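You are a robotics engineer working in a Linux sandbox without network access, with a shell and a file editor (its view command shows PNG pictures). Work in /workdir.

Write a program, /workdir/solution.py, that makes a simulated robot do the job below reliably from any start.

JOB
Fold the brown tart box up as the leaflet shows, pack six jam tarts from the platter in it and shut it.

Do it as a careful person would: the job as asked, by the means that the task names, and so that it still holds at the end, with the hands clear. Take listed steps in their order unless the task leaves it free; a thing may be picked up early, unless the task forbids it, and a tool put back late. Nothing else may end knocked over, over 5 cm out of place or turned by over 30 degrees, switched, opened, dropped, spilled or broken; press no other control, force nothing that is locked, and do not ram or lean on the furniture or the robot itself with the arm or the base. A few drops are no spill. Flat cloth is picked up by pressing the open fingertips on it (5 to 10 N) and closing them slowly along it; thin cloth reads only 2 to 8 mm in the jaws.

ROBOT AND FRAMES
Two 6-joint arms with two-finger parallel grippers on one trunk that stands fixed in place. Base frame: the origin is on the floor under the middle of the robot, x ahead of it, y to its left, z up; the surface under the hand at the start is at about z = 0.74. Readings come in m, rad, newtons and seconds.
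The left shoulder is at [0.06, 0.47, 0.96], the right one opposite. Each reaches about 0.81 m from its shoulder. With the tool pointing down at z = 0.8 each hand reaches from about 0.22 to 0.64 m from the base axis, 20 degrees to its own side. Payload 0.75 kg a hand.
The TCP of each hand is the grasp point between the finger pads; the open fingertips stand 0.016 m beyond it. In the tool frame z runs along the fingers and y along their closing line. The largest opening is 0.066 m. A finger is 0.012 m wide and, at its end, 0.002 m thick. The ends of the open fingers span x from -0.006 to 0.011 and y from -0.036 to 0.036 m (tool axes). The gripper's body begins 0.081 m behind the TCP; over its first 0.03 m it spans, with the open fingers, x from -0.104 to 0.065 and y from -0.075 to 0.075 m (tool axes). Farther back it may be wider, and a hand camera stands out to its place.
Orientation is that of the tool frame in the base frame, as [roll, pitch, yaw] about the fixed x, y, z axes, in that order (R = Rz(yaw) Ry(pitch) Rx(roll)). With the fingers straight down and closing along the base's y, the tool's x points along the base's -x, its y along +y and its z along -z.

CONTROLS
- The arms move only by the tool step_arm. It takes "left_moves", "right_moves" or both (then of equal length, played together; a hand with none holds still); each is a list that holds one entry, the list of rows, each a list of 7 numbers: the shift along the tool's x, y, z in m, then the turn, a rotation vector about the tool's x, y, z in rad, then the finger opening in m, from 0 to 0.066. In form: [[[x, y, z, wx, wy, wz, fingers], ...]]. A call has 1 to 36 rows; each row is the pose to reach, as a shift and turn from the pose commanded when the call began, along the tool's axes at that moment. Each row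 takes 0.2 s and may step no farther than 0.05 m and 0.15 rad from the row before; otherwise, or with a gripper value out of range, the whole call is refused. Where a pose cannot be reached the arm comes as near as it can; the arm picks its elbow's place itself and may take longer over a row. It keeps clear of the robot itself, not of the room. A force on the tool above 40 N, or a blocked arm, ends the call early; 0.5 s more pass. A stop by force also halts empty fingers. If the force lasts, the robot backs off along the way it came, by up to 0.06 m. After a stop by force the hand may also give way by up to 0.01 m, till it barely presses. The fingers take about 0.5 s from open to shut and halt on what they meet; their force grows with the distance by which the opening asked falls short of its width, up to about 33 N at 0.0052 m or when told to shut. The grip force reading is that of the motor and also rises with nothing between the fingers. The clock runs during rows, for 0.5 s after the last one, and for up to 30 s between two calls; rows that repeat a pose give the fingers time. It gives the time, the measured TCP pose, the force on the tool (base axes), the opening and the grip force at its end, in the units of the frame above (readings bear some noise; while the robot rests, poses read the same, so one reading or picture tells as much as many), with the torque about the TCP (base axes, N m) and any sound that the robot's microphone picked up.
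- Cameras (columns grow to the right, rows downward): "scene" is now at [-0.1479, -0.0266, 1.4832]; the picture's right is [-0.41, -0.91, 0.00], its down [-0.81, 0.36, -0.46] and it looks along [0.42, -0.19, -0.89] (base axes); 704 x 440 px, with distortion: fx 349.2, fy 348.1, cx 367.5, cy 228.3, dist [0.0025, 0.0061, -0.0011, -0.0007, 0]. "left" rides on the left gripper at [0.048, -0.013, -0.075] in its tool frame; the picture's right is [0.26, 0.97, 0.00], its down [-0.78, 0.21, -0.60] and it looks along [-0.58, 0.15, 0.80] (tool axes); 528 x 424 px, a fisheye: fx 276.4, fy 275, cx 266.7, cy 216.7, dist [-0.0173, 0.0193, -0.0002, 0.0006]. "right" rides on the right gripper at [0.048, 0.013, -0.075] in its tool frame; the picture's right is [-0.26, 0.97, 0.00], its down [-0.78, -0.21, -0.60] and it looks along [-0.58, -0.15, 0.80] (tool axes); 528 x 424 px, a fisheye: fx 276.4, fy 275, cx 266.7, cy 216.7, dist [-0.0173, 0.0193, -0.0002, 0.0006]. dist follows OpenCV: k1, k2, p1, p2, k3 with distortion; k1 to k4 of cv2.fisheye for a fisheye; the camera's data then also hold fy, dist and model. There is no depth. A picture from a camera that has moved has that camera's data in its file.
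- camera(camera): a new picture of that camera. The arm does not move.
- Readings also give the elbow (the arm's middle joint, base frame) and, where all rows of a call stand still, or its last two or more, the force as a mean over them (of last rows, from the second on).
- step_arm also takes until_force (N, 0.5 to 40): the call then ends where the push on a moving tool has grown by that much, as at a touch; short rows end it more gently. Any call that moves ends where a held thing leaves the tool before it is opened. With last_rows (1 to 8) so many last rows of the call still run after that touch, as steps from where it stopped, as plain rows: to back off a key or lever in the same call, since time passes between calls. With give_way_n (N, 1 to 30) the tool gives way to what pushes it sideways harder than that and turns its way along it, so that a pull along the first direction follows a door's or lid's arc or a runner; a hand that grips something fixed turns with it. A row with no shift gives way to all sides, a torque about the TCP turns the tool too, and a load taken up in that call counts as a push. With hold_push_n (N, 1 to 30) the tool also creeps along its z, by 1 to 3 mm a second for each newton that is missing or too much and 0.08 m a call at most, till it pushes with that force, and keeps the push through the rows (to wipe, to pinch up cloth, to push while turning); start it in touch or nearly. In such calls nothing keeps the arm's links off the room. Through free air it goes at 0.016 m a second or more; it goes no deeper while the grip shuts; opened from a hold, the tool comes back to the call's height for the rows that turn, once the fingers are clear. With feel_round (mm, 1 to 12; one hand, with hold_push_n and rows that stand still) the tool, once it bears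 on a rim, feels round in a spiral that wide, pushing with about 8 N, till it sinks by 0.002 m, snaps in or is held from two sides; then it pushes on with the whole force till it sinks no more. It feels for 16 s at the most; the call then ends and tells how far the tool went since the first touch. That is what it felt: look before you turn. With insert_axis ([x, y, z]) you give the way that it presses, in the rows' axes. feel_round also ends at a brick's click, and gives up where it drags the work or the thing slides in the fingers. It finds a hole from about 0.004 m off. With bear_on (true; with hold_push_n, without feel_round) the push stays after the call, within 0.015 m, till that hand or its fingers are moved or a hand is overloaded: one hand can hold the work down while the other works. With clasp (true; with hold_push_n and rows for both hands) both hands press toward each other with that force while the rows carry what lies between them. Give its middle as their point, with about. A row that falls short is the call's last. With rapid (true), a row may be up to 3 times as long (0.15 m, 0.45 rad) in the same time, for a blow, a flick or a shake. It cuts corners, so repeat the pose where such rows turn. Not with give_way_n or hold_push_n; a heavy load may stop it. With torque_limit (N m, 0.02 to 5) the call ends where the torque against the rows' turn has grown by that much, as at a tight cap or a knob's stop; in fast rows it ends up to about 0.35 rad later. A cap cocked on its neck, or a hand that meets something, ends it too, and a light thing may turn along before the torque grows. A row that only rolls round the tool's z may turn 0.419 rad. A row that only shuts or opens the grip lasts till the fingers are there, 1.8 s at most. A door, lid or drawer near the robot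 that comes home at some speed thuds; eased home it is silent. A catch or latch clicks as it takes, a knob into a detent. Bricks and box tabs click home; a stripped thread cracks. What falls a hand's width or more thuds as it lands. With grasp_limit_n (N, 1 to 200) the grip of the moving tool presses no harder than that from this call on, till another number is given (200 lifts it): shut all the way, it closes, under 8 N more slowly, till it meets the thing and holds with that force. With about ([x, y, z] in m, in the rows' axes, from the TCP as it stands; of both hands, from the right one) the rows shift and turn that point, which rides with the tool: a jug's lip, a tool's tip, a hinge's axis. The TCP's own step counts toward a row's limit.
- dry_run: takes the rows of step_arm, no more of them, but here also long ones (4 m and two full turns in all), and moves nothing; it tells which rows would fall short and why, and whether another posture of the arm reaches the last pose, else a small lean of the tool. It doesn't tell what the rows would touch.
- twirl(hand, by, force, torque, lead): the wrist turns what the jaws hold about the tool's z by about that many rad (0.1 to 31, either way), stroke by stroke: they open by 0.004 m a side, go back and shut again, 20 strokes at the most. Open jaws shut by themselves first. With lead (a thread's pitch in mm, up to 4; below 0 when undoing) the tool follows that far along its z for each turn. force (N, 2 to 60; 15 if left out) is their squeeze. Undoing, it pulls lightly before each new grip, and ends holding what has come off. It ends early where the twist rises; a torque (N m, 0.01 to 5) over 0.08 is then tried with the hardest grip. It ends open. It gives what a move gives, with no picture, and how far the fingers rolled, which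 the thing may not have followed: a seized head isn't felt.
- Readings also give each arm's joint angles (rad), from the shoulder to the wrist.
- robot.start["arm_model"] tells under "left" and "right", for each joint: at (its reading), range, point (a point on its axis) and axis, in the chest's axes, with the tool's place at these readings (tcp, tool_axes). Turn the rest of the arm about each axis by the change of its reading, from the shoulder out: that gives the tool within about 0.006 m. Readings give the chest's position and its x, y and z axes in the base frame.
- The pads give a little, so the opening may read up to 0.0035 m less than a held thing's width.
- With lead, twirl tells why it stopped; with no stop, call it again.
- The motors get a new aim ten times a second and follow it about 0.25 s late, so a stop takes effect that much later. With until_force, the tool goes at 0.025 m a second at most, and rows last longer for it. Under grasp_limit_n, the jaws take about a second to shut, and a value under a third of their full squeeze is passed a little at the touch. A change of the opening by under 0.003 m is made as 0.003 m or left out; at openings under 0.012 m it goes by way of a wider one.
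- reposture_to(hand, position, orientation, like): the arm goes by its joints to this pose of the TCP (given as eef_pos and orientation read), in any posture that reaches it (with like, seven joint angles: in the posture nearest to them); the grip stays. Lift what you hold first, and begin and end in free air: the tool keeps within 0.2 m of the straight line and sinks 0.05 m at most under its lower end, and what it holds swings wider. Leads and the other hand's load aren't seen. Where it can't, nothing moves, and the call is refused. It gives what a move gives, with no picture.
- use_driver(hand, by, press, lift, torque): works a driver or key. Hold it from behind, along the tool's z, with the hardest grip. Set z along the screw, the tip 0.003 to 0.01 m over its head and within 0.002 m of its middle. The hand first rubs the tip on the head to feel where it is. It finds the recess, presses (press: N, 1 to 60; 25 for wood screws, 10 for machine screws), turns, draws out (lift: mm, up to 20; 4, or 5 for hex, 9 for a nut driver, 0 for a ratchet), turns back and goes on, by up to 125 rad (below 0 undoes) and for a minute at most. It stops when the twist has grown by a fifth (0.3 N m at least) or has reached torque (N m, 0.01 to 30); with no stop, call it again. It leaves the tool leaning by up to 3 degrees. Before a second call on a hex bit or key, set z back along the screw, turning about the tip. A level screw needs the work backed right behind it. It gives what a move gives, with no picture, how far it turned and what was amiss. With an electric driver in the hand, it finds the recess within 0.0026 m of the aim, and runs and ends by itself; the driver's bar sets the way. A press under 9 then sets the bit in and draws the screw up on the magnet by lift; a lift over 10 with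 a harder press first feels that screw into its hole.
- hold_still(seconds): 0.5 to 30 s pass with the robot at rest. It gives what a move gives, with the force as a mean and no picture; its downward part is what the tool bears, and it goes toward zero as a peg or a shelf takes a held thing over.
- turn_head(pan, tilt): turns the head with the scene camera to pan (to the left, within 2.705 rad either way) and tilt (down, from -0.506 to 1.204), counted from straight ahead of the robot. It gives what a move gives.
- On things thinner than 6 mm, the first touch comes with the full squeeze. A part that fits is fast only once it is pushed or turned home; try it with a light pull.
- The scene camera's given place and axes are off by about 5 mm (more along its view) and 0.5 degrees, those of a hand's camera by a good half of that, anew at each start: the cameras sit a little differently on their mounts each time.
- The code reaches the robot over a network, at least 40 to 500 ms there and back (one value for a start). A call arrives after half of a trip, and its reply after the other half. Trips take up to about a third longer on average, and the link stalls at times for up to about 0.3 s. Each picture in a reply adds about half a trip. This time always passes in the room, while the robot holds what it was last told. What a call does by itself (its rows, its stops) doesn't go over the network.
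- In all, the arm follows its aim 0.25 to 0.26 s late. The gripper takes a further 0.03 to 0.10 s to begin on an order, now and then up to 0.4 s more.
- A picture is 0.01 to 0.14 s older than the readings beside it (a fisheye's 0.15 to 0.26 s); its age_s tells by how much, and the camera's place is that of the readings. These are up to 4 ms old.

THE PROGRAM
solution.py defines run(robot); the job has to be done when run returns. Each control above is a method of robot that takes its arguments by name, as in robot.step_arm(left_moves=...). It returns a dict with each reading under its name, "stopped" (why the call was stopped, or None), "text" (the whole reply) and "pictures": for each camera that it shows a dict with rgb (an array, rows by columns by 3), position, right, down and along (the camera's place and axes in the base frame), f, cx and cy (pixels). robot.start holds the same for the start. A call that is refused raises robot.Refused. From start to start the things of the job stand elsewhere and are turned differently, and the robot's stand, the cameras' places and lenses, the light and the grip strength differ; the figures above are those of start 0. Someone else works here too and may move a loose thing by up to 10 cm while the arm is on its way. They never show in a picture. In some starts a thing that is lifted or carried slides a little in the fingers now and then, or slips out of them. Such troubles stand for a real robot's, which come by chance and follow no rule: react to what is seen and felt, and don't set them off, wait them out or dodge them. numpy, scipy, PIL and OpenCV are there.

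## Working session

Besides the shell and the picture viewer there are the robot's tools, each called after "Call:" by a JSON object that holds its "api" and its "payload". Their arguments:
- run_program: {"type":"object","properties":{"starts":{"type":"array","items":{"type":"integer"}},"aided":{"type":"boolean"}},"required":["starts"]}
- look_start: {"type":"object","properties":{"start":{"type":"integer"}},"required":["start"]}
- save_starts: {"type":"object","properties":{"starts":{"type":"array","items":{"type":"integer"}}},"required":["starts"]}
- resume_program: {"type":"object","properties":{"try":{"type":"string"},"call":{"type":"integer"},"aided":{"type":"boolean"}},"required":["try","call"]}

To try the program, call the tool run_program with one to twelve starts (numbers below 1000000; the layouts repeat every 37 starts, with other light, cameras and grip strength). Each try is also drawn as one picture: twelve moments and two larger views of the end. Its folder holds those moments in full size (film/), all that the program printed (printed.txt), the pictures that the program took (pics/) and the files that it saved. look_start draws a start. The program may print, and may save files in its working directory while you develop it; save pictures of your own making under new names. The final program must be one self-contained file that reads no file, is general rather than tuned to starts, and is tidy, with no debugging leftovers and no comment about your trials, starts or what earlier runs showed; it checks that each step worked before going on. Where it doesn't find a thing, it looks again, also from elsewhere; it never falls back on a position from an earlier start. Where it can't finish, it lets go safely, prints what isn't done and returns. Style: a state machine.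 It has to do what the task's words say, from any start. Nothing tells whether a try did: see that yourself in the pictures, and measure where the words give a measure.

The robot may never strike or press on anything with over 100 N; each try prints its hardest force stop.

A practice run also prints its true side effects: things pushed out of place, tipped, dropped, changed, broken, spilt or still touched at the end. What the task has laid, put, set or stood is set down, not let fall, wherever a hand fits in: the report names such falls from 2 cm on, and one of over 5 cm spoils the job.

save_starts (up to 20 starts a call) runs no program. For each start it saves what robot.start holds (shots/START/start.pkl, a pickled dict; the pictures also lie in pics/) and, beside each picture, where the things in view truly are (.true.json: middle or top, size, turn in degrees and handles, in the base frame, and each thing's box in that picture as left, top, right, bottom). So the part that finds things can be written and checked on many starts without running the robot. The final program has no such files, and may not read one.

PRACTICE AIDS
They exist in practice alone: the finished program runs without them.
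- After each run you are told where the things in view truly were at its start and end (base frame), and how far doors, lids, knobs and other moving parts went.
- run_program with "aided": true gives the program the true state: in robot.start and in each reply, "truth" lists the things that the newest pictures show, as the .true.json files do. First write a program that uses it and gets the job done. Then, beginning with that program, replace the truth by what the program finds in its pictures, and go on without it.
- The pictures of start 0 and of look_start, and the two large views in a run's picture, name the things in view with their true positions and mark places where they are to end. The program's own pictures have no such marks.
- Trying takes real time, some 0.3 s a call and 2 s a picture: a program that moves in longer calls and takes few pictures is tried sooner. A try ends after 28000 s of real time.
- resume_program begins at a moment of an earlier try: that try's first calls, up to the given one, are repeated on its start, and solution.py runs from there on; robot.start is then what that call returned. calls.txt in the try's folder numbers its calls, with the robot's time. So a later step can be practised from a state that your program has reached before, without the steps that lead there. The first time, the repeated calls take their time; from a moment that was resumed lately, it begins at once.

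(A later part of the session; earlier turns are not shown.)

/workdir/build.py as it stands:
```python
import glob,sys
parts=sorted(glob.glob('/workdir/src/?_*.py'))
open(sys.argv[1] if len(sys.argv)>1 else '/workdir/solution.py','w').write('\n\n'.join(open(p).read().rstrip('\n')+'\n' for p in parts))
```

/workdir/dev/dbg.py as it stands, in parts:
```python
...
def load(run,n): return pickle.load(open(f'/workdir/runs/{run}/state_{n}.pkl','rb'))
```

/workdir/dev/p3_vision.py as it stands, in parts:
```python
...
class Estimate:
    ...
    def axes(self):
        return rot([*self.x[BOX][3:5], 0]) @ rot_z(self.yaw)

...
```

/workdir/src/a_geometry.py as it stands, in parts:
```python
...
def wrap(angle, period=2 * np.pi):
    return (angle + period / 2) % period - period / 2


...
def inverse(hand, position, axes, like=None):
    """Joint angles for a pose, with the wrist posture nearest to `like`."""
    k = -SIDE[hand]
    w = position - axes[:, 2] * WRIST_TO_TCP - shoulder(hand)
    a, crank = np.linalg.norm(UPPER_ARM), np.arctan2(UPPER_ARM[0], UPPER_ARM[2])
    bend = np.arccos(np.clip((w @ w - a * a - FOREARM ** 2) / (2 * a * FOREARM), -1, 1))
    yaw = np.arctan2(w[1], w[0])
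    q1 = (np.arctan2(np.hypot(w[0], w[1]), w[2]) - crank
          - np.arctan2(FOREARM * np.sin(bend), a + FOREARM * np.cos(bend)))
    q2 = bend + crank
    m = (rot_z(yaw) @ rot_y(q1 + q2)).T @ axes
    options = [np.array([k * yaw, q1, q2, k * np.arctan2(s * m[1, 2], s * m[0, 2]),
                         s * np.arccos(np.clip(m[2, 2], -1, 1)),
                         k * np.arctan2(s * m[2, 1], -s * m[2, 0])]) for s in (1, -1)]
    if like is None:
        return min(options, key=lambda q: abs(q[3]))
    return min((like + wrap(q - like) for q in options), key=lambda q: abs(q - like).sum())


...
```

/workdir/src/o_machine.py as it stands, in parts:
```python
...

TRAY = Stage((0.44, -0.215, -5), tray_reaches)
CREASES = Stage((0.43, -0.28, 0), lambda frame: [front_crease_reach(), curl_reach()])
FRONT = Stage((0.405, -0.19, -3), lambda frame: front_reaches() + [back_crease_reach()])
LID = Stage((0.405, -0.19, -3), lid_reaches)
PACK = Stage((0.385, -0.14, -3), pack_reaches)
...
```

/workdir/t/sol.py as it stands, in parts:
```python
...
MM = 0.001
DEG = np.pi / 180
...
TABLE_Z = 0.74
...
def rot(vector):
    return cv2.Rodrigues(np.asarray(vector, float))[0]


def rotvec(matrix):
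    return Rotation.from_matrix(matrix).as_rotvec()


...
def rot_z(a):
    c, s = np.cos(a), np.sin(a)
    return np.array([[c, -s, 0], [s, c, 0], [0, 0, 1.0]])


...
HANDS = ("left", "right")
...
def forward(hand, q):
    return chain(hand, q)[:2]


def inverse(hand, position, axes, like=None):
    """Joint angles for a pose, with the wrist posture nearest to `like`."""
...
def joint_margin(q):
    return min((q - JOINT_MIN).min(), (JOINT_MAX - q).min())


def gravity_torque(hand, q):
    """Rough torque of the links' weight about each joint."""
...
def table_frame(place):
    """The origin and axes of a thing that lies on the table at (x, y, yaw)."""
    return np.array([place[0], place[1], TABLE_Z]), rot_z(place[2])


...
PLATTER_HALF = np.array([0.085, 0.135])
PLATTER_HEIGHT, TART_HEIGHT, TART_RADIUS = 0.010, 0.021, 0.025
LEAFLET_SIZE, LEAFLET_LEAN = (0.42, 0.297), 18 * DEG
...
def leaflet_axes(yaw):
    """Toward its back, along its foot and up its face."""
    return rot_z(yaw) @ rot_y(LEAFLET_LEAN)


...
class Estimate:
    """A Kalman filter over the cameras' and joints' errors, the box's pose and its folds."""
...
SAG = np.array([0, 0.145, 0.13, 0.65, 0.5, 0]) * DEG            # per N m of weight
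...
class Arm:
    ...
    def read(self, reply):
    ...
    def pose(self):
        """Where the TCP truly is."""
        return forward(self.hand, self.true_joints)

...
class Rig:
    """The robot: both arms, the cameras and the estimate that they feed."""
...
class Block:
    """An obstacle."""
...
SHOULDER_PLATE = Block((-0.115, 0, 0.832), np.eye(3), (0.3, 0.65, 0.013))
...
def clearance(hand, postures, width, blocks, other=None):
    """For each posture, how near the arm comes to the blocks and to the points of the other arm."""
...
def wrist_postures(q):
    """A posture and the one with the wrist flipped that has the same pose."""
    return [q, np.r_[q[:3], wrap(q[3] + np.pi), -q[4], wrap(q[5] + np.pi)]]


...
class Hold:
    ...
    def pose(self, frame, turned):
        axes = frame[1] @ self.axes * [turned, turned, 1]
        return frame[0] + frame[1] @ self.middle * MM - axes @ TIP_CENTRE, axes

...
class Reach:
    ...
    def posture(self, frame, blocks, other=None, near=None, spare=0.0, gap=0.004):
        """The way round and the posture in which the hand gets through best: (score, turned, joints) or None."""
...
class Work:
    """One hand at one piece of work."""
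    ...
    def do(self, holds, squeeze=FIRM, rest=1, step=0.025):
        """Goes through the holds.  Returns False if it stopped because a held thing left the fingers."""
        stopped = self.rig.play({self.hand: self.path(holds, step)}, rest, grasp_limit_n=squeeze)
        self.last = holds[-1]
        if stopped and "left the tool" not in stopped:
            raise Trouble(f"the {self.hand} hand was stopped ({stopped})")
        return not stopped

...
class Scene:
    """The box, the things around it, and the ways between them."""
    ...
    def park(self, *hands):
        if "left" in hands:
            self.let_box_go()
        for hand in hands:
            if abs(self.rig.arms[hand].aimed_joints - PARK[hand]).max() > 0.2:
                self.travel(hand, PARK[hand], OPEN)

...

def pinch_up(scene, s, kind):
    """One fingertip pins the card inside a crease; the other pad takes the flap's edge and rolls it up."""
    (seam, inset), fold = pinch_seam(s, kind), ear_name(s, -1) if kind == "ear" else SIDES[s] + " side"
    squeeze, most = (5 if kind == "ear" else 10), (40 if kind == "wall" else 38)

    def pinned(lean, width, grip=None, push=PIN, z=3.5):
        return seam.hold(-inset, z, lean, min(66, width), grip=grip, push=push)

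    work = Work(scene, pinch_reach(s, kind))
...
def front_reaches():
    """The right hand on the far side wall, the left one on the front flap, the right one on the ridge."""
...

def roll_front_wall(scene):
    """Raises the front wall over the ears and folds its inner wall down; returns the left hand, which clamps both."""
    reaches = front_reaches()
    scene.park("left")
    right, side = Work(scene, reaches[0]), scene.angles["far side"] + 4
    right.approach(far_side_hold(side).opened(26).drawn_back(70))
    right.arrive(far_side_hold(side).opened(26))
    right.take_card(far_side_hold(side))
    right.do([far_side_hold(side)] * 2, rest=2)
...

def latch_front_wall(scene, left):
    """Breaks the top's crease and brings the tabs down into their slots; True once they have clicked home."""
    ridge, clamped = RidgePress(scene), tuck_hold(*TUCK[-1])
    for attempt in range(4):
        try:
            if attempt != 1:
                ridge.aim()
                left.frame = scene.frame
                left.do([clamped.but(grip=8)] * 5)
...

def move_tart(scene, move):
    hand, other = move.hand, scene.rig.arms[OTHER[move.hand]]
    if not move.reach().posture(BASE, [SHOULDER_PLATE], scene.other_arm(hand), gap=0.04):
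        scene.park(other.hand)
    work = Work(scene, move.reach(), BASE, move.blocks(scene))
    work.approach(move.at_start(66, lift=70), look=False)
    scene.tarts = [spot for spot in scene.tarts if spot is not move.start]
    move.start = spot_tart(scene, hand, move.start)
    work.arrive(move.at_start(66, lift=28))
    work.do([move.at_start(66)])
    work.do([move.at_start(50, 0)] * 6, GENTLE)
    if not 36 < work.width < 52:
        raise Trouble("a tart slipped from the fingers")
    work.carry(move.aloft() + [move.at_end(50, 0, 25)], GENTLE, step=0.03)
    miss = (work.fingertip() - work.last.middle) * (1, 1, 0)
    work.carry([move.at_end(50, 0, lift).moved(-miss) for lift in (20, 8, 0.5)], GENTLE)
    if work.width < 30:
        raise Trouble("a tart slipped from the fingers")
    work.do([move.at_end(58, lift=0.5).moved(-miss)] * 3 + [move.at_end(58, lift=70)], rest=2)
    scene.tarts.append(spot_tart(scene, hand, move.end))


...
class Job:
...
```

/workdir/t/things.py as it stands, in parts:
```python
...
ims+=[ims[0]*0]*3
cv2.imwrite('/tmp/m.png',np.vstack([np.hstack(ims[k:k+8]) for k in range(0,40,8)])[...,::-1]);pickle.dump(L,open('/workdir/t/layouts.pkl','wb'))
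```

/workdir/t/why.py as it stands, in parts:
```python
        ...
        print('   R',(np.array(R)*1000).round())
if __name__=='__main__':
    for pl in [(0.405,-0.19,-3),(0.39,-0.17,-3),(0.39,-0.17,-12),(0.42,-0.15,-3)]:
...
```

```bash
cd /workdir/t; cat > why2.py <<'EOF'
from common import *
np.set_printoptions(precision=2)
reach=front_reaches()[1]
for pl in [(0.405,-0.19,-3),(0.405,-0.19,-10),(0.41,-0.18,-15)]:
    f=table_frame((pl[0],pl[1],pl[2]*DEG))
    corners=[h.pose(f,1) for h in reach.holds]
    q=inverse('left',*corners[-1]);Q=[]
    for c in corners[::-1]:
        q=inverse('left',*c,q);Q.append(q)
    print(pl);print(np.c_[np.array(Q[::-1]),clearance('left',Q[::-1],[h.width*MM for h in reach.holds],[SHOULDER_PLATE])*1000])
EOF
python why2.py; grep -n "KAB\|KTW\|KTU" ../dev/ops3.py | head -20
```

```text
(0.405, -0.19, -3)
[[ 0.96  0.47  1.91 -2.07 -0.3   1.59 41.99]
 [ 1.    0.65  1.77 -1.97 -0.26  1.51 42.58]
 [ 1.2   0.72  1.53 -0.57  0.38  0.36 14.4 ]
 [ 1.29  0.88  1.21 -0.71  0.74  0.56  5.25]
 [ 1.28  0.87  1.22 -0.76  0.73  0.59 16.54]
 [ 1.29  0.96  1.02 -0.65  0.81  0.46 16.55]
 [ 1.25  0.97  1.   -0.48  0.79  0.33 22.46]
 [ 1.24  0.96  1.01 -0.38  0.77  0.16 17.55]
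 [ 1.18  0.86  1.23 -0.19  0.6  -0.79 30.44]
 [ 1.07  0.83  1.3   0.08  0.51 -2.23 26.75]
 [ 1.09  0.85  1.24  0.08  0.53 -2.22 25.59]
 [ 1.2   1.06  0.8  -0.35  1.08 -1.84  4.82]
 [ 1.19  1.1   0.79 -0.38  1.   -1.81  5.79]
 [ 1.23  0.9   0.98 -0.38  1.03 -1.78 22.49]]
(0.405, -0.19, -10)
[[ 0.86  0.51  1.84  1.03  0.45 -1.68 75.94]
 [ 0.91  0.68  1.71  1.1   0.4  -1.73 70.88]
 [ 1.13  0.7   1.56 -0.33  0.29 -0.02 37.18]
 [ 1.24  0.82  1.32 -0.71  0.6   0.43 21.12]
 [ 1.23  0.82  1.31 -0.76  0.6   0.47 32.59]
 [ 1.24  0.9   1.14 -0.63  0.67  0.33 29.51]
 [ 1.21  0.92  1.1  -0.42  0.68  0.16 35.53]
 [ 1.2   0.91  1.1  -0.3   0.68 -0.03 31.61]
 [ 1.13  0.84  1.27 -0.05  0.56 -1.06 49.02]
 [ 1.02  0.84  1.28  0.23  0.55 -2.52 46.01]
 [ 1.04  0.86  1.23  0.23  0.56 -2.51 42.99]
 [ 1.17  1.02  0.89 -0.32  0.99 -1.99 17.61]
 [ 1.16  1.06  0.87 -0.34  0.91 -1.96 18.45]
 [ 1.19  0.85  1.07 -0.35  0.93 -1.94 27.45]]
(0.41, -0.18, -15)
[[  0.78   0.54   1.78   0.99   0.57  -1.77 105.86]
 [  0.83   0.7    1.67   1.05   0.51  -1.8   96.12]
 [  1.05   0.68   1.6   -0.02   0.25  -0.45  60.13]
 [  1.19   0.78   1.41  -0.69   0.48   0.32  39.29]
 [  1.17   0.78   1.4   -0.75   0.48   0.36  50.77]
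 [  1.19   0.85   1.26  -0.6    0.56   0.22  45.53]
 [  1.16   0.87   1.2   -0.36   0.59   0.    51.56]
 [  1.15   0.86   1.2   -0.22   0.6   -0.2   48.41]
 [  1.07   0.81   1.32   0.07   0.54  -1.29  57.47]
 [  0.97   0.84   1.27   0.34   0.58  -2.74  66.39]
 [  0.98   0.86   1.23   0.35   0.6   -2.72  62.18]
 [  1.12   0.97   0.99  -0.3    0.9   -2.11  33.78]
 [  1.12   1.01   0.97  -0.31   0.82  -2.09  34.36]
 [  1.14   0.8    1.16  -0.31   0.85  -2.07  37.38]]
2:KAB=[(15,1,57,37,10,66,0,-66,2),(19,3,75,33,16,66,2,-66,6),(32,5,84,26,26,66,3.5,-66,13),(60,6,87,16,34,66,4,-65,18),(61,6,87,16,36,42,4,-62,18),(90,6,88,16,34,42,5,-62,18),(90,9,105,17,28,41,7,-62,20)]
5:KTW=[(90,9,107,17,26,41,7,-62,20),(90,9,107,18,24,62,7,-62,15),(90,9,107,22,18,66,7,-62,-30),(90,9,107,26,14,66,7,-62,-90),(90,9,110,27,14,34,7,-62,-90)]
11:KTU=[(9,110,27,4,7,27,-62,14),(15,130,22,1,8,27,-62,15),(30,135,13,0,8,27,-62,18),(57,123,5,1,6,27,-62,21)]
```

```bash
cd /workdir; python - <<'EOF'
import re
p='src/a_geometry.py';s=open(p).read()
s=s.replace('''    """Joint angles for a pose, with the wrist posture nearest to `like`."""''','''    """Joint angles for a pose, with the wrist bent the same way as in `like`."""''')
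s=s.replace('''    return min((like + wrap(q - like) for q in options), key=lambda q: abs(q - like).sum())''','''    return like + wrap(options[int(like[4] < 0)] - like)''')
open(p,'w').write(s)
EOF
cd t; cat > feas2.py <<'EOF'
from common import *
def show(name,reaches,yaws=(-25,-18,-12,-6,0),xs=np.arange(.36,.47,.015),ys=np.arange(-.28,-.09,.015),spare=.008):
    print(name,'cols y',ys[-1].round(3),'..',ys[0],'yaws',yaws)
    for x in xs[::-1]:
        row=''
        for yaw in yaws:
            for y in ys[::-1]:
                f=table_frame((x,y,yaw*DEG));R=reaches(f)
                k=next((k for k,r in enumerate(R) if not r.posture(f,[SHOULDER_PLATE],spare=spare)),None)
                row+='.' if k is None else '0123456789abcdefgh'[k]
            row+='  '
        print('  %.3f'%x,row)
for n in sys.argv[1:]: show(n,globals()[n].reaches)
EOF
time python feas2.py FRONT LID
```

```text
FRONT cols y -0.1 .. -0.28 yaws (-25, -18, -12, -6, 0)
  0.465 1122211111111  1112221111111  1122221111111  0022221111111  0000011111111  
  0.450 1122222111111  1112222111111  1112221111111  1112221111111  0011111111111  
  0.435 1111222111111  1112222111111  1111222111111  1111122111111  1111111111111  
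  0.420 111111..11111  111222..11111  111122.111111  111111.111111  1111111111111  
  0.405 111111..11111  11112...11111  11111...11111  1111111111111  1111111111111  
  0.390 111111...1111  11111....1111  1111111111111  1111111111111  1111111111111  
  0.375 111111...1111  1111111111111  1111111111111  1111111111111  1111111111111  
  0.360 1111111111111  1111111111111  1111111111111  1111111111111  1111111111111  
LID cols y -0.1 .. -0.28 yaws (-25, -18, -12, -6, 0)
  0.465 0000000000000  2000000000000  2220000000000  2222000000000  2222200000000  
  0.450 0000000000000  2200000000000  222.000000000  2222.00000000  2222330000000  
  0.435 5000000000000  2550000000000  2555000000000  22....0000000  222..33000000  
  0.420 5500000000000  5555000000000  5555500000000  2......000000  2......000000  
  0.405 1110000000000  5555500000000  5555550000000  5555555000000  ........00000  
  0.390 1111000000000  5555550000000  5555555000000  5555555500000  .........0000  
  0.375 1111100000000  5555550000000  5555555500000  5555555550000  .........0000  
  0.360 1111110000000  1111155000000  5555555500000  5555555550000  5555555555000  
real	0m31.183s
user	0m30.925s
sys	0m0.085s
```

```bash
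cd /workdir; sed -i 's/FRONT = Stage((0.405, -0.19, -3)/FRONT = Stage((0.405, -0.19, -13)/; s/LID = Stage((0.405, -0.19, -3)/LID = Stage((0.405, -0.155, 0)/; s/TRAY = Stage((0.44, -0.215, -5)/TRAY = Stage((0.425, -0.21, -6)/; s/CREASES = Stage((0.43, -0.28, 0)/CREASES = Stage((0.42, -0.28, -3)/' src/o_machine.py; cd t; python - <<'EOF'
import pickle
L=pickle.load(open('layouts.pkl','rb'))
print(L[0])
import numpy as np
for i,l in L.items():
    print(i,{k:(np.round(v[0],3).tolist(),round(float(v[1]),2)) for k,v in l.items() if k!='tarts'})
EOF
python - <<'EOF'
import pickle
s=pickle.load(open('/workdir/shots/3/start.pkl','rb'))
print({k:v for k,v in s.items() if k not in('pictures','arm_model','text','truth')})
print({k:v for k,v in s['pictures']['scene'].items() if k!='rgb'})
EOF
```

```text
{'box': ([0.305, -0.299], 0.0), 'platter': (array([0.438, 0.092]), np.float64(-0.9424777960769379)), 'tarts': [array([0.53369409, 0.10928634, 0.75      ]), array([0.34069633, 0.07753629, 0.75      ]), array([0.4899648 , 0.18060399, 0.75      ]), array([0.38733556, 0.00400026, 0.75      ]), array([0.41201888, 0.12878946, 0.75      ]), array([0.46541811, 0.05874999, 0.75      ])], 'leaflet': (array([ 0.52 , -0.364]), np.float64(0.024434609527920623))}
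0 {'box': ([0.305, -0.299], 0.0), 'platter': ([0.438, 0.092], -0.94), 'leaflet': ([0.52, -0.364], 0.02)}
1 {'box': ([0.371, -0.089], 0.0), 'platter': ([0.494, 0.236], -1.26), 'leaflet': ([0.63, -0.195], 0.05)}
2 {'box': ([0.364, -0.248], 0.03), 'platter': ([0.426, 0.164], -1.31), 'leaflet': ([0.652, -0.327], -0.3)}
3 {'box': ([0.439, -0.214], -0.12), 'platter': ([0.53, 0.116], -0.05), 'leaflet': ([0.74, -0.266], -0.02)}
4 {'box': ([0.413, -0.037], -0.44), 'platter': ([0.382, 0.276], 1.31), 'leaflet': ([0.656, -0.236], 0.1)}
5 {'box': ([0.441, -0.23], 0.17), 'platter': ([0.366, 0.12], 1.52), 'leaflet': ([0.661, -0.156], 0.16)}
6 {'box': ([0.374, -0.242], 0.17), 'platter': ([0.382, 0.096], 1.52), 'leaflet': ([0.65, -0.247], -0.05)}
7 {'box': ([0.412, -0.185], -0.47), 'platter': ([0.462, 0.204], 0.84), 'leaflet': ([0.684, -0.3], -0.02)}
8 {'box': ([0.434, -0.112], -0.07), 'platter': ([0.446, 0.26], 0.31), 'leaflet': ([0.634, -0.173], 0.11)}
9 {'box': ([0.449, -0.116], 0.3), 'platter': ([0.57, 0.232], 0.21), 'leaflet': ([0.758, -0.221], 0.02)}
10 {'box': ([0.401, -0.143], 0.07), 'platter': ([0.406, 0.256], 0.68), 'leaflet': ([0.62, -0.203], 0.17)}
11 {'box': ([0.378, -0.281], -0.49), 'platter': ([0.398, 0.136], -0.26), 'leaflet': ([0.64, -0.316], 0.05)}
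12 {'box': ([0.381, -0.302], -0.59), 'platter': ([0.37, 0.148], -0.47), 'leaflet': ([0.579, -0.323], -0.0)}
13 {'box': ([0.477, -0.269], 0.31), 'platter': ([0.402, 0.12], -0.42), 'leaflet': ([0.738, -0.259], -0.11)}
14 {'box': ([0.318, -0.251], 0.14), 'platter': ([0.434, 0.108], -1.15), 'leaflet': ([0.6, -0.296], -0.17)}
15 {'box': ([0.397, -0.21], 0.02), 'platter': ([0.434, 0.152], -0.42), 'leaflet': ([0.6, -0.289], -0.0)}
16 {'box': ([0.334, -0.12], 0.17), 'platter': ([0.43, 0.18], 0.68), 'leaflet': ([0.62, -0.273], 0.07)}
17 {'box': ([0.438, -0.087], -0.02), 'platter': ([0.466, 0.248], -1.15), 'leaflet': ([0.632, -0.184], -0.23)}
18 {'box': ([0.349, -0.063], -0.12), 'platter': ([0.394, 0.296], -0.73), 'leaflet': ([0.631, -0.211], -0.15)}
19 {'box': ([0.352, -0.292], -0.07), 'platter': ([0.374, 0.088], -1.41), 'leaflet': ([0.648, -0.283], 0.1)}
20 {'box': ([0.408, -0.183], -0.54), 'platter': ([0.41, 0.192], 0.99), 'leaflet': ([0.635, -0.117], -0.22)}
21 {'box': ([0.304, -0.181], 0.09), 'platter': ([0.422, 0.14], 1.05), 'leaflet': ([0.611, -0.339], 0.02)}
22 {'box': ([0.427, -0.218], 0.09), 'platter': ([0.474, 0.112], 1.31), 'leaflet': ([0.62, -0.384], -0.16)}
23 {'box': ([0.5, -0.221], 0.21), 'platter': ([0.526, 0.216], 1.26), 'leaflet': ([0.749, -0.203], -0.07)}
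24 {'box': ([0.538, -0.243], -0.14), 'platter': ([0.51, 0.212], 1.31), 'leaflet': ([0.757, -0.354], 0.03)}
25 {'box': ([0.36, -0.2], 0.05), 'platter': ([0.37, 0.16], 0.79), 'leaflet': ([0.644, -0.205], -0.23)}
26 {'box': ([0.441, -0.124], -0.47), 'platter': ([0.414, 0.176], -1.41), 'leaflet': ([0.748, -0.075], 0.0)}
27 {'box': ([0.338, -0.246], -0.54), 'platter': ([0.37, 0.212], -0.1), 'leaflet': ([0.648, -0.262], -0.15)}
28 {'box': ([0.495, -0.284], 0.3), 'platter': ([0.47, 0.152], -0.68), 'leaflet': ([0.705, -0.288], 0.03)}
29 {'box': ([0.397, -0.112], -0.4), 'platter': ([0.518, 0.288], -1.15), 'leaflet': ([0.64, -0.178], 0.05)}
30 {'box': ([0.443, -0.324], -0.05), 'platter': ([0.394, 0.064], -1.31), 'leaflet': ([0.623, -0.423], 0.08)}
31 {'box': ([0.377, -0.086], -0.42), 'platter': ([0.382, 0.268], -1.47), 'leaflet': ([0.655, -0.114], 0.03)}
32 {'box': ([0.312, -0.268], -0.54), 'platter': ([0.366, 0.164], -0.47), 'leaflet': ([0.615, -0.26], 0.15)}
33 {'box': ([0.311, -0.258], -0.37), 'platter': ([0.394, 0.12], 0.68), 'leaflet': ([0.492, -0.386], -0.1)}
34 {'box': ([0.297, -0.303], 0.1), 'platter': ([0.414, 0.148], 0.63), 'leaflet': ([0.64, -0.191], 0.09)}
35 {'box': ([0.487, -0.226], -0.3), 'platter': ([0.558, 0.144], -0.89), 'leaflet': ([0.794, -0.273], 0.13)}
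36 {'box': ([0.422, -0.278], -0.4), 'platter': ([0.45, 0.108], -1.31), 'leaflet': ([0.681, -0.211], 0.01)}
{'stopped': None, 'clock': 0.0, 'left_eef_pos': [0.3786, 0.1763, 0.9972], 'left_orientation': [3.128, -0.016, 3.14], 'left_ft_force': [0.2, -0.2, -0.7], 'left_torque': [0.01, 0.02, 0.0], 'left_grip_width': 0.066, 'left_gripper_force': 0.0, 'left_joint angles': [0.744, 0.278, 0.0, 1.41, 0.0, 1.475, 0.742], 'left_elbow': [0.1628, 0.3751, 1.232], 'right_eef_pos': [0.3961, -0.1294, 0.9636], 'right_orientation': [-3.126, -0.016, -3.136], 'right_ft_force': [1.3, 0.1, 1.0], 'right_torque': [-0.01, 0.0, -0.01], 'right_grip_width': 0.066, 'right_gripper_force': 0.2, 'right_joint angles': [0.792, 0.456, 0.0, 1.248, 0.0, 1.461, 0.787], 'right_elbow': [0.19, -0.338, 1.203], 'chest position': [-0.0002, 0.0001, 0.96], 'chest axes': [[1.0, 0.0, 0.0], [0.0, 1.0, 0.0], [0.0, 0.0, 1.0]], 'head pan, tilt': [-0.171, 0.923]}
{'position': array([-0.1317, -0.013 ,  1.4955]), 'right': array([-0.171 , -0.9853,  0.    ]), 'down': array([-0.7854,  0.1363, -0.6038]), 'along': array([ 0.5949, -0.1032, -0.7972]), 'f': 290.6, 'cx': 367.5, 'cy': 228.3, 'fy': 289.7, 'dist': array([ 0.0025,  0.0061, -0.0011, -0.0007,  0.    ]), 'model': 'radial', 'age_s': 0.037}
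```

```bash
cd /workdir/t; cat > mock.py <<'EOF'
from common import *
import sol, traceback
L=pickle.load(open('/workdir/t/layouts.pkl','rb'))
START=pickle.load(open('/workdir/shots/3/start.pkl','rb'))
class Refused(Exception): pass
class Fake:
    Refused=Refused
    def __init__(s):
        s.start=START;s.clock=0;s.calls=0;s.pics=0
        s.q={h:np.delete(START[h+'_joint angles'],2) for h in HANDS}
        s.cmd={h:s.q[h]-SAG*gravity_torque(h,s.q[h]) for h in HANDS}
        s.w={h:.066 for h in HANDS};s.worst=0
    def reply(s,text=''):
        r={'stopped':None,'text':text}
        for h in HANDS:
            q=s.rig.arms[h].aim;p,R=forward(h,q)
            r.update({h+'_eef_pos':p,h+'_orientation':Rotation.from_matrix(R).as_euler('xyz'),h+'_joint angles':np.insert(q,2,0),h+'_ft_force':[0,0,20],h+'_torque':[0,0,0],h+'_grip_width':s.w[h],h+'_gripper_force':0})
        return r
    def step_arm(s,left_moves=None,right_moves=None,**o):
        names=[f.name for f in traceback.extract_stack()]
        held=.042 if 'move_tart' in names else .003
        text='click'
        for h,m in(('left',left_moves),('right',right_moves)):
            if m is None: continue
            rows=np.array(m[0]);assert 1<=len(rows)<=36
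            last=np.zeros(7);p0,r0=forward(h,s.cmd[h]);q=s.cmd[h]
            for row in rows:
                assert np.linalg.norm(row[:3]-last[:3])<=.05 and np.linalg.norm(rotvec(rot(last[3:6]).T@rot(row[3:6])))<=.15,(row,last)
                assert 0<=row[6]<=.066
                last=row;qq=inverse(h,p0+r0@row[:3],r0@rot(row[3:6]),q)
                if abs(qq-q).max()>.45: print('   big joint step',h,(qq-q).round(2),names[-6:-2])
                if np.linalg.norm(forward(h,qq)[0]-p0-r0@row[:3])>.001 or joint_margin(qq)<0: print('   unreachable',h,names[-6:-2])
                q=qq
            s.cmd[h]=s.rig.arms[h].command.copy()
            if abs(q-s.cmd[h]).max()>.02: print('   branch differs',h,q,s.cmd[h],names[-6:-2])
            s.w[h]=max(rows[-1,6],.0095 if h=='left' and ('roll_front_wall' in names or 'latch_front_wall' in names) else held)
            if 'pinch_up' in names and o.get('grasp_limit_n',200)<50: s.w[h]=min(.066,rows[-1,6]+.009)
        s.clock+=.2*len(rows)+.8;s.calls+=1
        return s.reply(text)
    def reposture_to(s,hand,like,**k):
        s.cmd[hand]=np.delete(like,2);s.clock+=3;return s.reply()
    def turn_head(s,**k): s.clock+=1.5;return s.reply()
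def mock(i,verbose=False):
    l=L[i];robot=Fake();job=Job(robot);scene=job.scene;robot.rig=scene.rig
    def see(self,picture=None):
        centre,yaw=l['platter'];self.platter=Block((*centre,TABLE_Z),rot_z(yaw),(*PLATTER_HALF,PLATTER_HEIGHT))
        if not self.tarts: self.tarts=[t.copy() for t in l['tarts']]
        foot,yaw=l['leaflet'];axes,(width,height)=leaflet_axes(yaw),LEAFLET_SIZE
        self.leaflet=Block((*foot,TABLE_Z)+axes@(0.045,0,height/2),axes,(0.05,width/2+0.005,height/2+0.005))
    def look(self,hand=None,spread=0): robot.pics+=1+bool(hand);robot.clock+=2
    Scene.see_things=see;Scene.look=look;Rig.picture=lambda s,c:None
    sol.find_blank=lambda p:(1,np.array(l['box'][0]),l['box'][1])
    class F:
        def __init__(s,*a): robot.pics+=2;robot.clock+=2
        def agreement(s): return [1,1]
    sol.Fit=F;Estimate.fit_fingers=lambda *a:2
    sol.spot_tart=lambda scene,hand,spot:spot.copy()
    sol.find_all_tarts=lambda scene:scene.park(*HANDS)
    odrag=getattr(sol,'odrag',sol.drag);sol.odrag=odrag;log=[]
    def drag(scene,target):
        log.append('%s(%.0f,%.0f,%.0f)'%(job.state.__name__[:6],target[0]*1e3,target[1]*1e3,target[2]/DEG));odrag(scene,target)
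    sol.drag=drag
    t0=time.process_time()
    while job.state:
        st=job.state;t=time.process_time();c=robot.clock
        try: job.runs[st]+=1;job.state=st(scene)
        except Trouble as e:
            print(i,'FAIL',st.__name__,e,[f.name for f in traceback.extract_tb(e.__traceback__)][1:],' '.join(log),flush=True);return
        if verbose: print('  ',st.__name__,'%.0f s robot, %.1f s cpu'%(robot.clock-c,time.process_time()-t))
        if job.runs[st]>40: print(i,'LOOP',st.__name__);return
    print(i,'ok clock %.0f cpu %.0f pics %d tartmoves %d'%(robot.clock,time.process_time()-t0,robot.pics,job.runs[place_tart]-1),' '.join(log),flush=True)
if __name__=='__main__':
    ids=eval(sys.argv[1])
    for i in ids: mock(i,len(ids)==1)
EOF
time python mock.py [3]
```

```text
   survey 11 s robot, 0.0 s cpu
   learn_right_arm 15 s robot, 0.1 s cpu
   big joint step left [ 0.   0.   0.   3.1 -0.1 -3. ] ['learn_both_arms', 'calibrate', 'approach', 'travel']
   unreachable left ['learn_both_arms', 'calibrate', 'approach', 'travel']
   unreachable left ['learn_both_arms', 'calibrate', 'approach', 'travel']
   unreachable left ['learn_both_arms', 'calibrate', 'approach', 'travel']
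   unreachable left ['learn_both_arms', 'calibrate', 'approach', 'travel']
   unreachable left ['learn_both_arms', 'calibrate', 'approach', 'travel']
   unreachable left ['learn_both_arms', 'calibrate', 'approach', 'travel']
   unreachable left ['learn_both_arms', 'calibrate', 'approach', 'travel']
   unreachable left ['learn_both_arms', 'calibrate', 'approach', 'travel']
   unreachable left ['learn_both_arms', 'calibrate', 'approach', 'travel']
   unreachable left ['learn_both_arms', 'calibrate', 'approach', 'travel']
   branch differs left [ 1.   0.7  1.8  3.2  0.5 -0.6] [ 1.   0.7  1.8  0.1 -0.5  2.5] ['learn_both_arms', 'calibrate', 'approach', 'travel']
   big joint step left [-0.1 -0.1  0.   3.1 -0.   3. ] ['mock', 'learn_both_arms', 'park', 'travel']
   unreachable left ['mock', 'learn_both_arms', 'park', 'travel']
   unreachable left ['mock', 'learn_both_arms', 'park', 'travel']
   unreachable left ['mock', 'learn_both_arms', 'park', 'travel']
   unreachable left ['mock', 'learn_both_arms', 'park', 'travel']
   unreachable left ['mock', 'learn_both_arms', 'park', 'travel']
   unreachable left ['mock', 'learn_both_arms', 'park', 'travel']
   unreachable left ['mock', 'learn_both_arms', 'park', 'travel']
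   unreachable left ['mock', 'learn_both_arms', 'park', 'travel']
   unreachable left ['mock', 'learn_both_arms', 'park', 'travel']
   unreachable left ['mock', 'learn_both_arms', 'park', 'travel']
   unreachable left ['mock', 'learn_both_arms', 'park', 'travel']
   unreachable left ['mock', 'learn_both_arms', 'park', 'travel']
   unreachable left ['mock', 'learn_both_arms', 'park', 'travel']
   unreachable left ['mock', 'learn_both_arms', 'park', 'travel']
   unreachable left ['mock', 'learn_both_arms', 'park', 'travel']
   unreachable left ['mock', 'learn_both_arms', 'park', 'travel']
   unreachable left ['mock', 'learn_both_arms', 'park', 'travel']
   branch differs left [-0.  -0.4  1.9  3.1 -1.6  3.1] [-0.  -0.4  1.9 -0.   1.6 -0. ] ['mock', 'learn_both_arms', 'park', 'travel']
   learn_both_arms 53 s robot, 0.6 s cpu
   raise_sides 20 s robot, 0.1 s cpu
   raise_sides 20 s robot, 0.1 s cpu
   raise_sides 18 s robot, 0.1 s cpu
   raise_sides 18 s robot, 0.1 s cpu
   big joint step right [-0.  -0.  -0.1  0.5  0.  -0.6] ['mock', 'raise_sides', 'crease_side', 'do']
   raise_sides 19 s robot, 0.1 s cpu
   raise_sides 22 s robot, 0.1 s cpu
   raise_sides 20 s robot, 0.1 s cpu
   raise_sides 18 s robot, 0.1 s cpu
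   raise_sides 18 s robot, 0.1 s cpu
   raise_sides 19 s robot, 0.1 s cpu
   raise_sides 0 s robot, 0.0 s cpu
   fold_ears 17 s robot, 0.1 s cpu
   fold_ears 17 s robot, 0.1 s cpu
   fold_ears 17 s robot, 0.1 s cpu
   fold_ears 17 s robot, 0.1 s cpu
   fold_ears 0 s robot, 0.0 s cpu
   square_back_ears 28 s robot, 0.2 s cpu
   square_back_ears 18 s robot, 0.1 s cpu
   square_back_ears 7 s robot, 0.0 s cpu
   break_creases 30 s robot, 0.2 s cpu
   break_creases 20 s robot, 0.1 s cpu
   break_creases 37 s robot, 1.7 s cpu
   break_creases 0 s robot, 0.0 s cpu
   close_front 102 s robot, 0.4 s cpu
   fold_lid 53 s robot, 0.6 s cpu
   fold_lid 25 s robot, 0.3 s cpu
   fold_lid 22 s robot, 0.3 s cpu
   fold_lid 24 s robot, 0.2 s cpu
   fold_lid 22 s robot, 0.2 s cpu
   fold_lid 20 s robot, 0.2 s cpu
   fold_lid 0 s robot, 0.0 s cpu
   pack_tarts 2 s robot, 0.1 s cpu
   count_tarts 9 s robot, 0.1 s cpu
   place_tart 17 s robot, 0.5 s cpu
   place_tart 22 s robot, 0.6 s cpu
   place_tart 21 s robot, 0.5 s cpu
   place_tart 22 s robot, 0.6 s cpu
   place_tart 21 s robot, 0.4 s cpu
   place_tart 21 s robot, 0.5 s cpu
   place_tart 20 s robot, 0.4 s cpu
   place_tart 22 s robot, 0.4 s cpu
   place_tart 20 s robot, 0.3 s cpu
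   place_tart 20 s robot, 0.7 s cpu
   place_tart 19 s robot, 0.1 s cpu
   place_tart 0 s robot, 0.0 s cpu
   count_tarts 5 s robot, 0.0 s cpu
   shut_lid 59 s robot, 0.3 s cpu
   check_lid 13 s robot, 0.1 s cpu
3 ok clock 1060 cpu 12 pics 156 tartmoves 11 break_(420,-280,-3) break_(420,-190,-3) fold_l(405,-155,0)
real	0m12.898s
user	0m12.818s
sys	0m0.080s
```

```bash
cd /workdir/t; cat >> mock.py <<'EOF'
EOF
python - <<'EOF'
s=open('mock.py').read()
s=s.replace("    t0=time.process_time()\n","""    oinit=getattr(sol,'oinit',Work.__init__);sol.oinit=oinit
    def init(self,*a):
        oinit(self,*a)
        if self.posture[4]<0: log.append('[neg %s]'%traceback.extract_stack()[-2].name)
    Work.__init__=init
    t0=time.process_time()
""")
s=s.replace("if abs(qq-q).max()>.45:","if 'travel' in names and abs(qq-q).max()>2: qq=min(wrist_postures(qq),key=lambda a:abs(wrap(a-q)).max());qq=q+wrap(qq-q)\n                if abs(qq-q).max()>.7:")
open('mock.py','w').write(s)
EOF
(python mock.py "range(0,37,2)" > /tmp/m0.txt 2>&1 &) ; sleep 3; timeout 570 python mock.py "range(1,37,2)" > /tmp/m1.txt 2>&1; cat /tmp/m0.txt /tmp/m1.txt | cut -c1-330
```

```text
0 FAIL learn_both_arms there is no room to work on the box ['learn_both_arms', 'make_room'] 
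2 ok clock 1050 cpu 13 pics 160 tartmoves 10 learn_(425,-210,-6) break_(420,-280,-3) break_(420,-190,-3) fold_l(405,-140,0)
4 ok clock 1090 cpu 14 pics 162 tartmoves 11 learn_(425,-210,-6) [neg calibrate] break_(420,-280,-3) break_(420,-190,-3) fold_l(405,-155,0)
6 ok clock 981 cpu 9 pics 160 tartmoves 7 learn_(425,-210,-6) break_(420,-280,-3) break_(420,-190,-3) fold_l(405,-155,0)
8 ok clock 1088 cpu 13 pics 162 tartmoves 11 learn_(425,-210,-6) [neg calibrate] break_(420,-280,-3) break_(420,-190,-3) fold_l(405,-155,0)
10 ok clock 1088 cpu 13 pics 162 tartmoves 11 learn_(425,-225,-6) [neg calibrate] break_(420,-280,-3) break_(420,-190,-3) fold_l(405,-155,0)
12 FAIL learn_both_arms there is no room to work on the box ['learn_both_arms', 'make_room'] 
   big joint step right [-0.  -0.  -0.1  0.8 -0.  -0.8] ['mock', 'raise_sides', 'crease_side', 'do']
14 ok clock 1005 cpu 11 pics 160 tartmoves 8 learn_(410,-240,-1) break_(420,-280,-3) break_(420,-190,-3) fold_l(420,-155,-5) pack_t(385,-155,-3)
16 ok clock 1069 cpu 12 pics 158 tartmoves 11 learn_(425,-210,-6) break_(420,-280,-3) break_(420,-190,-3) fold_l(405,-155,0)
18 ok clock 1077 cpu 13 pics 158 tartmoves 11 learn_(425,-210,-6) break_(420,-280,-3) break_(420,-190,-3) fold_l(405,-155,0)
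20 ok clock 1076 cpu 13 pics 158 tartmoves 11 learn_(410,-165,-1) break_(420,-280,-3) break_(420,-190,-3) fold_l(405,-155,0)
22 ok clock 1068 cpu 12 pics 164 tartmoves 10 learn_(425,-210,-6) break_(420,-280,-3) break_(420,-190,-3) fold_l(420,-155,-5) pack_t(385,-140,-3)
24 ok clock 1084 cpu 15 pics 162 tartmoves 11 learn_(425,-210,-6) [neg calibrate] break_(420,-280,-3) break_(420,-190,-3) fold_l(405,-155,0)
26 FAIL place_tart there is no room for another tart in the box ['place_tart', 'next_move'] learn_(425,-210,-6) break_(420,-280,-3) break_(420,-190,-3) fold_l(405,-155,0)
28 ok clock 1026 cpu 11 pics 160 tartmoves 9 learn_(425,-225,-6) break_(420,-280,-3) break_(420,-190,-3) fold_l(405,-155,0)
   big joint step right [-0.  -0.  -0.1  0.7 -0.  -0.7] ['mock', 'raise_sides', 'crease_side', 'do']
30 FAIL close_front there is no room to work on the box ['close_front', 'make_room'] learn_(425,-255,-6) break_(420,-280,-3)
32 ok clock 1026 cpu 10 pics 158 tartmoves 9 learn_(410,-210,-1) break_(420,-280,-3) break_(420,-190,-3) fold_l(405,-155,0)
34 ok clock 1036 cpu 11 pics 160 tartmoves 9 learn_(425,-225,-6) break_(420,-280,-3) break_(420,-190,-3) fold_l(405,-155,0)
1 ok clock 1080 cpu 13 pics 160 tartmoves 11 learn_(425,-210,-6) break_(420,-280,-3) break_(420,-190,-3) fold_l(405,-155,0)
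3 ok clock 1060 cpu 12 pics 156 tartmoves 11 [neg calibrate] break_(420,-280,-3) break_(420,-190,-3) fold_l(405,-155,0)
5 ok clock 978 cpu 10 pics 160 tartmoves 7 learn_(425,-210,-6) break_(420,-280,-3) break_(420,-190,-3) fold_l(405,-155,0)
7 ok clock 1083 cpu 14 pics 162 tartmoves 11 learn_(425,-210,-6) [neg calibrate] break_(420,-280,-3) break_(420,-190,-3) fold_l(405,-155,0)
9 ok clock 1085 cpu 14 pics 162 tartmoves 11 learn_(425,-210,-6) [neg calibrate] break_(420,-280,-3) break_(420,-190,-3) fold_l(405,-155,0)
11 ok clock 1035 cpu 10 pics 160 tartmoves 9 learn_(425,-240,-6) break_(420,-280,-3) break_(420,-190,-3) fold_l(405,-155,0)
   big joint step right [-0.  -0.  -0.1  0.7 -0.  -0.7] ['mock', 'raise_sides', 'crease_side', 'do']
13 FAIL close_front there is no room to work on the box ['close_front', 'make_room'] learn_(425,-255,-6) break_(420,-280,-3)
   big joint step right [-0.  -0.  -0.1  0.7 -0.  -0.7] ['mock', 'raise_sides', 'crease_side', 'do']
15 ok clock 1010 cpu 10 pics 154 tartmoves 9 break_(420,-280,-3) break_(420,-190,-3) fold_l(405,-155,0)
17 FAIL place_tart there is no room for another tart in the box ['place_tart', 'next_move'] learn_(410,-195,-1) break_(420,-280,-3) break_(420,-190,-3) fold_l(405,-155,0)
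19 FAIL close_front there is no room to work on the box ['close_front', 'make_room'] learn_(425,-225,-6) break_(420,-280,-3)
21 ok clock 1032 cpu 10 pics 158 tartmoves 9 learn_(410,-210,-1) break_(420,-280,-3) break_(420,-190,-3) fold_l(405,-155,0)
23 ok clock 1084 cpu 15 pics 162 tartmoves 11 learn_(425,-210,-6) [neg calibrate] break_(420,-280,-3) break_(420,-190,-3) fold_l(405,-155,0)
25 ok clock 1026 cpu 10 pics 158 tartmoves 9 learn_(425,-210,-6) break_(420,-280,-3) break_(420,-190,-3) fold_l(405,-155,0)
27 ok clock 1058 cpu 12 pics 160 tartmoves 10 learn_(425,-210,-6) break_(420,-280,-3) break_(420,-190,-3) fold_l(405,-155,0)
29 FAIL place_tart there is no room for another tart in the box ['place_tart', 'next_move'] learn_(425,-210,-6) [neg calibrate] break_(420,-280,-3) break_(420,-190,-3) fold_l(405,-155,0)
31 ok clock 1089 cpu 14 pics 162 tartmoves 11 learn_(425,-210,-6) [neg calibrate] break_(420,-280,-3) break_(420,-190,-3) fold_l(405,-155,0)
33 FAIL learn_both_arms there is no room to work on the box ['learn_both_arms', 'make_room'] 
35 ok clock 1081 cpu 12 pics 162 tartmoves 11 learn_(425,-225,-6) [neg calibrate] break_(420,-280,-3) break_(420,-190,-3) fold_l(405,-155,0)
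```

```bash
cd /workdir; df -h . | tail -1; du -sh runs; cat t/fit_old.py | head -40; ls runs/134_start3 runs/134_start3/pics | head -30; head -5 runs/134_start3/calls.txt | cut -c1-200; grep -n "truth" dev/*.py | head -20; cat dev/last.sh
```

```text
/dev/vda        252G  3.6G   78G   5% /
1.7G	runs
from common import *
S=pickle.load(open('/workdir/shots/3/start.pkl','rb'))['pictures'];PAL={k:bench_palette(Picture(k,S[k])) for k in S}
pairs=[]
for f in sorted(glob.glob('/workdir/runs/1*/rec_*_scene.pkl')):
    n=int(f.split('_')[-2]);g=glob.glob(f[:f.rindex('rec_')]+'rec_%03d_*'%(n+1))
    if g and not any(k in f for k in('104_','105_','106_')): pairs.append((f,g[0]))
sel=eval(sys.argv[1]) if len(sys.argv)>1 else range(len(pairs));rng=np.random.default_rng(0);ims=[]
keep=[*range(34),34,35,39,*range(40,54)]
for i in sel:
    R=[pickle.load(open(f,'rb')) for f in pairs[i]];r=R[1];out=[];t0=time.time()
    T={TN[k]:r['truth'][k]['now'] for k in R[0]['fresh']+r['fresh'] if k in TN};b=r['truth']['brown tart box']
    for k in range(3):
        e=Estimate();e.x=r['x'][keep].copy();e.cov=r['cov'][np.ix_(keep,keep)].copy();e.cov[:34,:34]*=2
        pick=rng.choice(list(T),3)
        for f,a in e.angles.items():
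            s=7 if f in pick else 1.5
            e.expect(f,a+rng.normal()*s*(k>0),s)
        e.put_box(e.place+rng.normal(size=3)*[.007,.007,.028]*(k>0),.008)
        P=[Picture(q['camera'],q['data'],q['joints'],q['tool']) for q in R]
        for p in P: p.sort_colours(PAL[p.camera])
        F=Fit(e,P);out.append((e.place-[*b['centre'][:2],wrap(b['yaw']-180,360)*DEG])/[MM,MM,DEG])
        print(i,pairs[i][1][14:].replace('_start3/rec','')[:-4] if k==0 else '   ',out[-1],(F.agreement()*100).round(),' '.join('%s %.0f%+.0f(%.0f)'%(''.join(w[0] for w in f.split()) if ' ' in f else f[:3],a,e.angles[f]-a,e.doubt(f)) for f,a in T.items() if abs(e.angles[f]-a)>2.5))
        if k==0: ims+=[overlay(q['data']['rgb'],s) for q,s in zip(R,F.sights)]
print('%.1fs per fit'%((time.time()-t0)/3));grid(ims[:4],2)
runs/134_start3:
calls.txt
film
film.png
pics
printed.txt
solution.py

runs/134_start3/pics:
696_right.json
696_right.png
698_left.json
698_left.png
700_left.json
700_left.png
702_left.json
702_left.png
704_left.json
704_left.png
707_left.json
707_left.png
709_left.json
709_left.png
711_left.json
711_left.png
713_left.json
713_left.png
716_scene.json
716_scene.png
718_scene.json
1 1.6 s reposture_to
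2 3.3 s reposture_to
3 3.5 s camera
4 7.0 s step_arm
5 7.2 s camera
dev/dbg.py:4:    """Wraps the robot: counts calls, keeps truth."""
dev/dbg.py:5:    def __init__(s,robot,n=0): s._r=robot;s.n=n;s.start=robot.start;s.Refused=robot.Refused;s.truth={};s.note(robot.start)
dev/dbg.py:7:        for t in r.get('truth') or []: s.truth[t['name'].replace('brown tart box ','')]=t
dev/dbg.py:8:        s.fresh=[t['name'].replace('brown tart box ','') for t in r.get('truth') or []]
dev/dbg.py:18:def truth(spy):
dev/dbg.py:19:    s=' '.join(f"{TN[k]}={spy.truth[k]['now']:.1f}" for k in spy.fresh if k in TN and abs(spy.truth[k]['now'])>.25)
dev/dbg.py:20:    if 'brown tart box' in spy.fresh: b=spy.truth['brown tart box'];s+=f" box={b['centre'][:2]} {wrap(b['yaw']-180,360)} tilt {b['tilt']}"
dev/dry.py:19:    sc.rig.robot.truth=collections.defaultdict(lambda: collections.defaultdict(lambda: 0));return sc
dev/dry.py:21:ex.use_truth=lambda: None
dev/ex.py:19:    t=rig.robot.truth['platter'];sc.things['platter']=Block([*t['centre'][:2],.755],rot_z(t['yaw']*DEG),(.085,.135,.02))
dev/ex.py:26:    print(r.n,'%.0fs'%w.rig.reply['clock'],tag,'in',w.fingertip(-1).round(1),'w %.1f'%w.width,'sq',a.squeeze,'F',(w.frame[1].T@a.force).round(0),truth(r) if pic else '')
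dev/ex.py:30:    print('   look',self.rig.robot.n,'%.2f'%(p.matched.mean() if hasattr(p,'matched') else -1),self.estimate.origin[:2]/MM,round(self.estimate.yaw/DEG,1),angles(self),'|',truth(self.rig.robot));return p
dev/ex.py:40:    pickle.dump(dict(camera=p.camera,data=p.data,joints=p.joints,tool=p.tool,x=sc.estimate.x.copy(),cov=sc.estimate.cov.copy(),truth=copy.deepcopy(r.truth),fresh=list(r.fresh),arms={h:(a.joints,a.width) for h,a in sc.rig.arms.items()}),open(f'rec_{r.n:03d}_{p.camera}.pkl','wb'))
dev/ex.py:44:        b=r.truth['brown tart box'];e.put_box(np.array(b['centre'][:2])+GAUGE,wrap(b['yaw']-180,360)*DEG,.002,.01)
dev/ex.py:46:        if k in TN: guess(sc,TN[k],r.truth[k]['now'],1)
dev/ex.py:50:    print('   aided',self.rig.robot.n,truth(self.rig.robot));return p
dev/ex.py:51:def use_truth(): Scene.check_box=_aided
dev/ops3.py:21:    r=w.rig.robot;r.camera(camera=cam);T=r.truth;b=T['brown tart box']
dev/ops3.py:44:    r=w.rig.robot;r.camera(camera=cam);T=r.truth;b=T['brown tart box']
#!/bin/bash
d=$(ls -d /workdir/runs/* | sort | tail -1); echo $d
sed -e 's/near /n./g;s/far /f./g;s/front ear/fe/g;s/back ear/be/g;s/ tilt 0$//' $d/printed.txt | grep -v '^== saved' | head -${1:-12} | cut -c1-${2:-260}
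```

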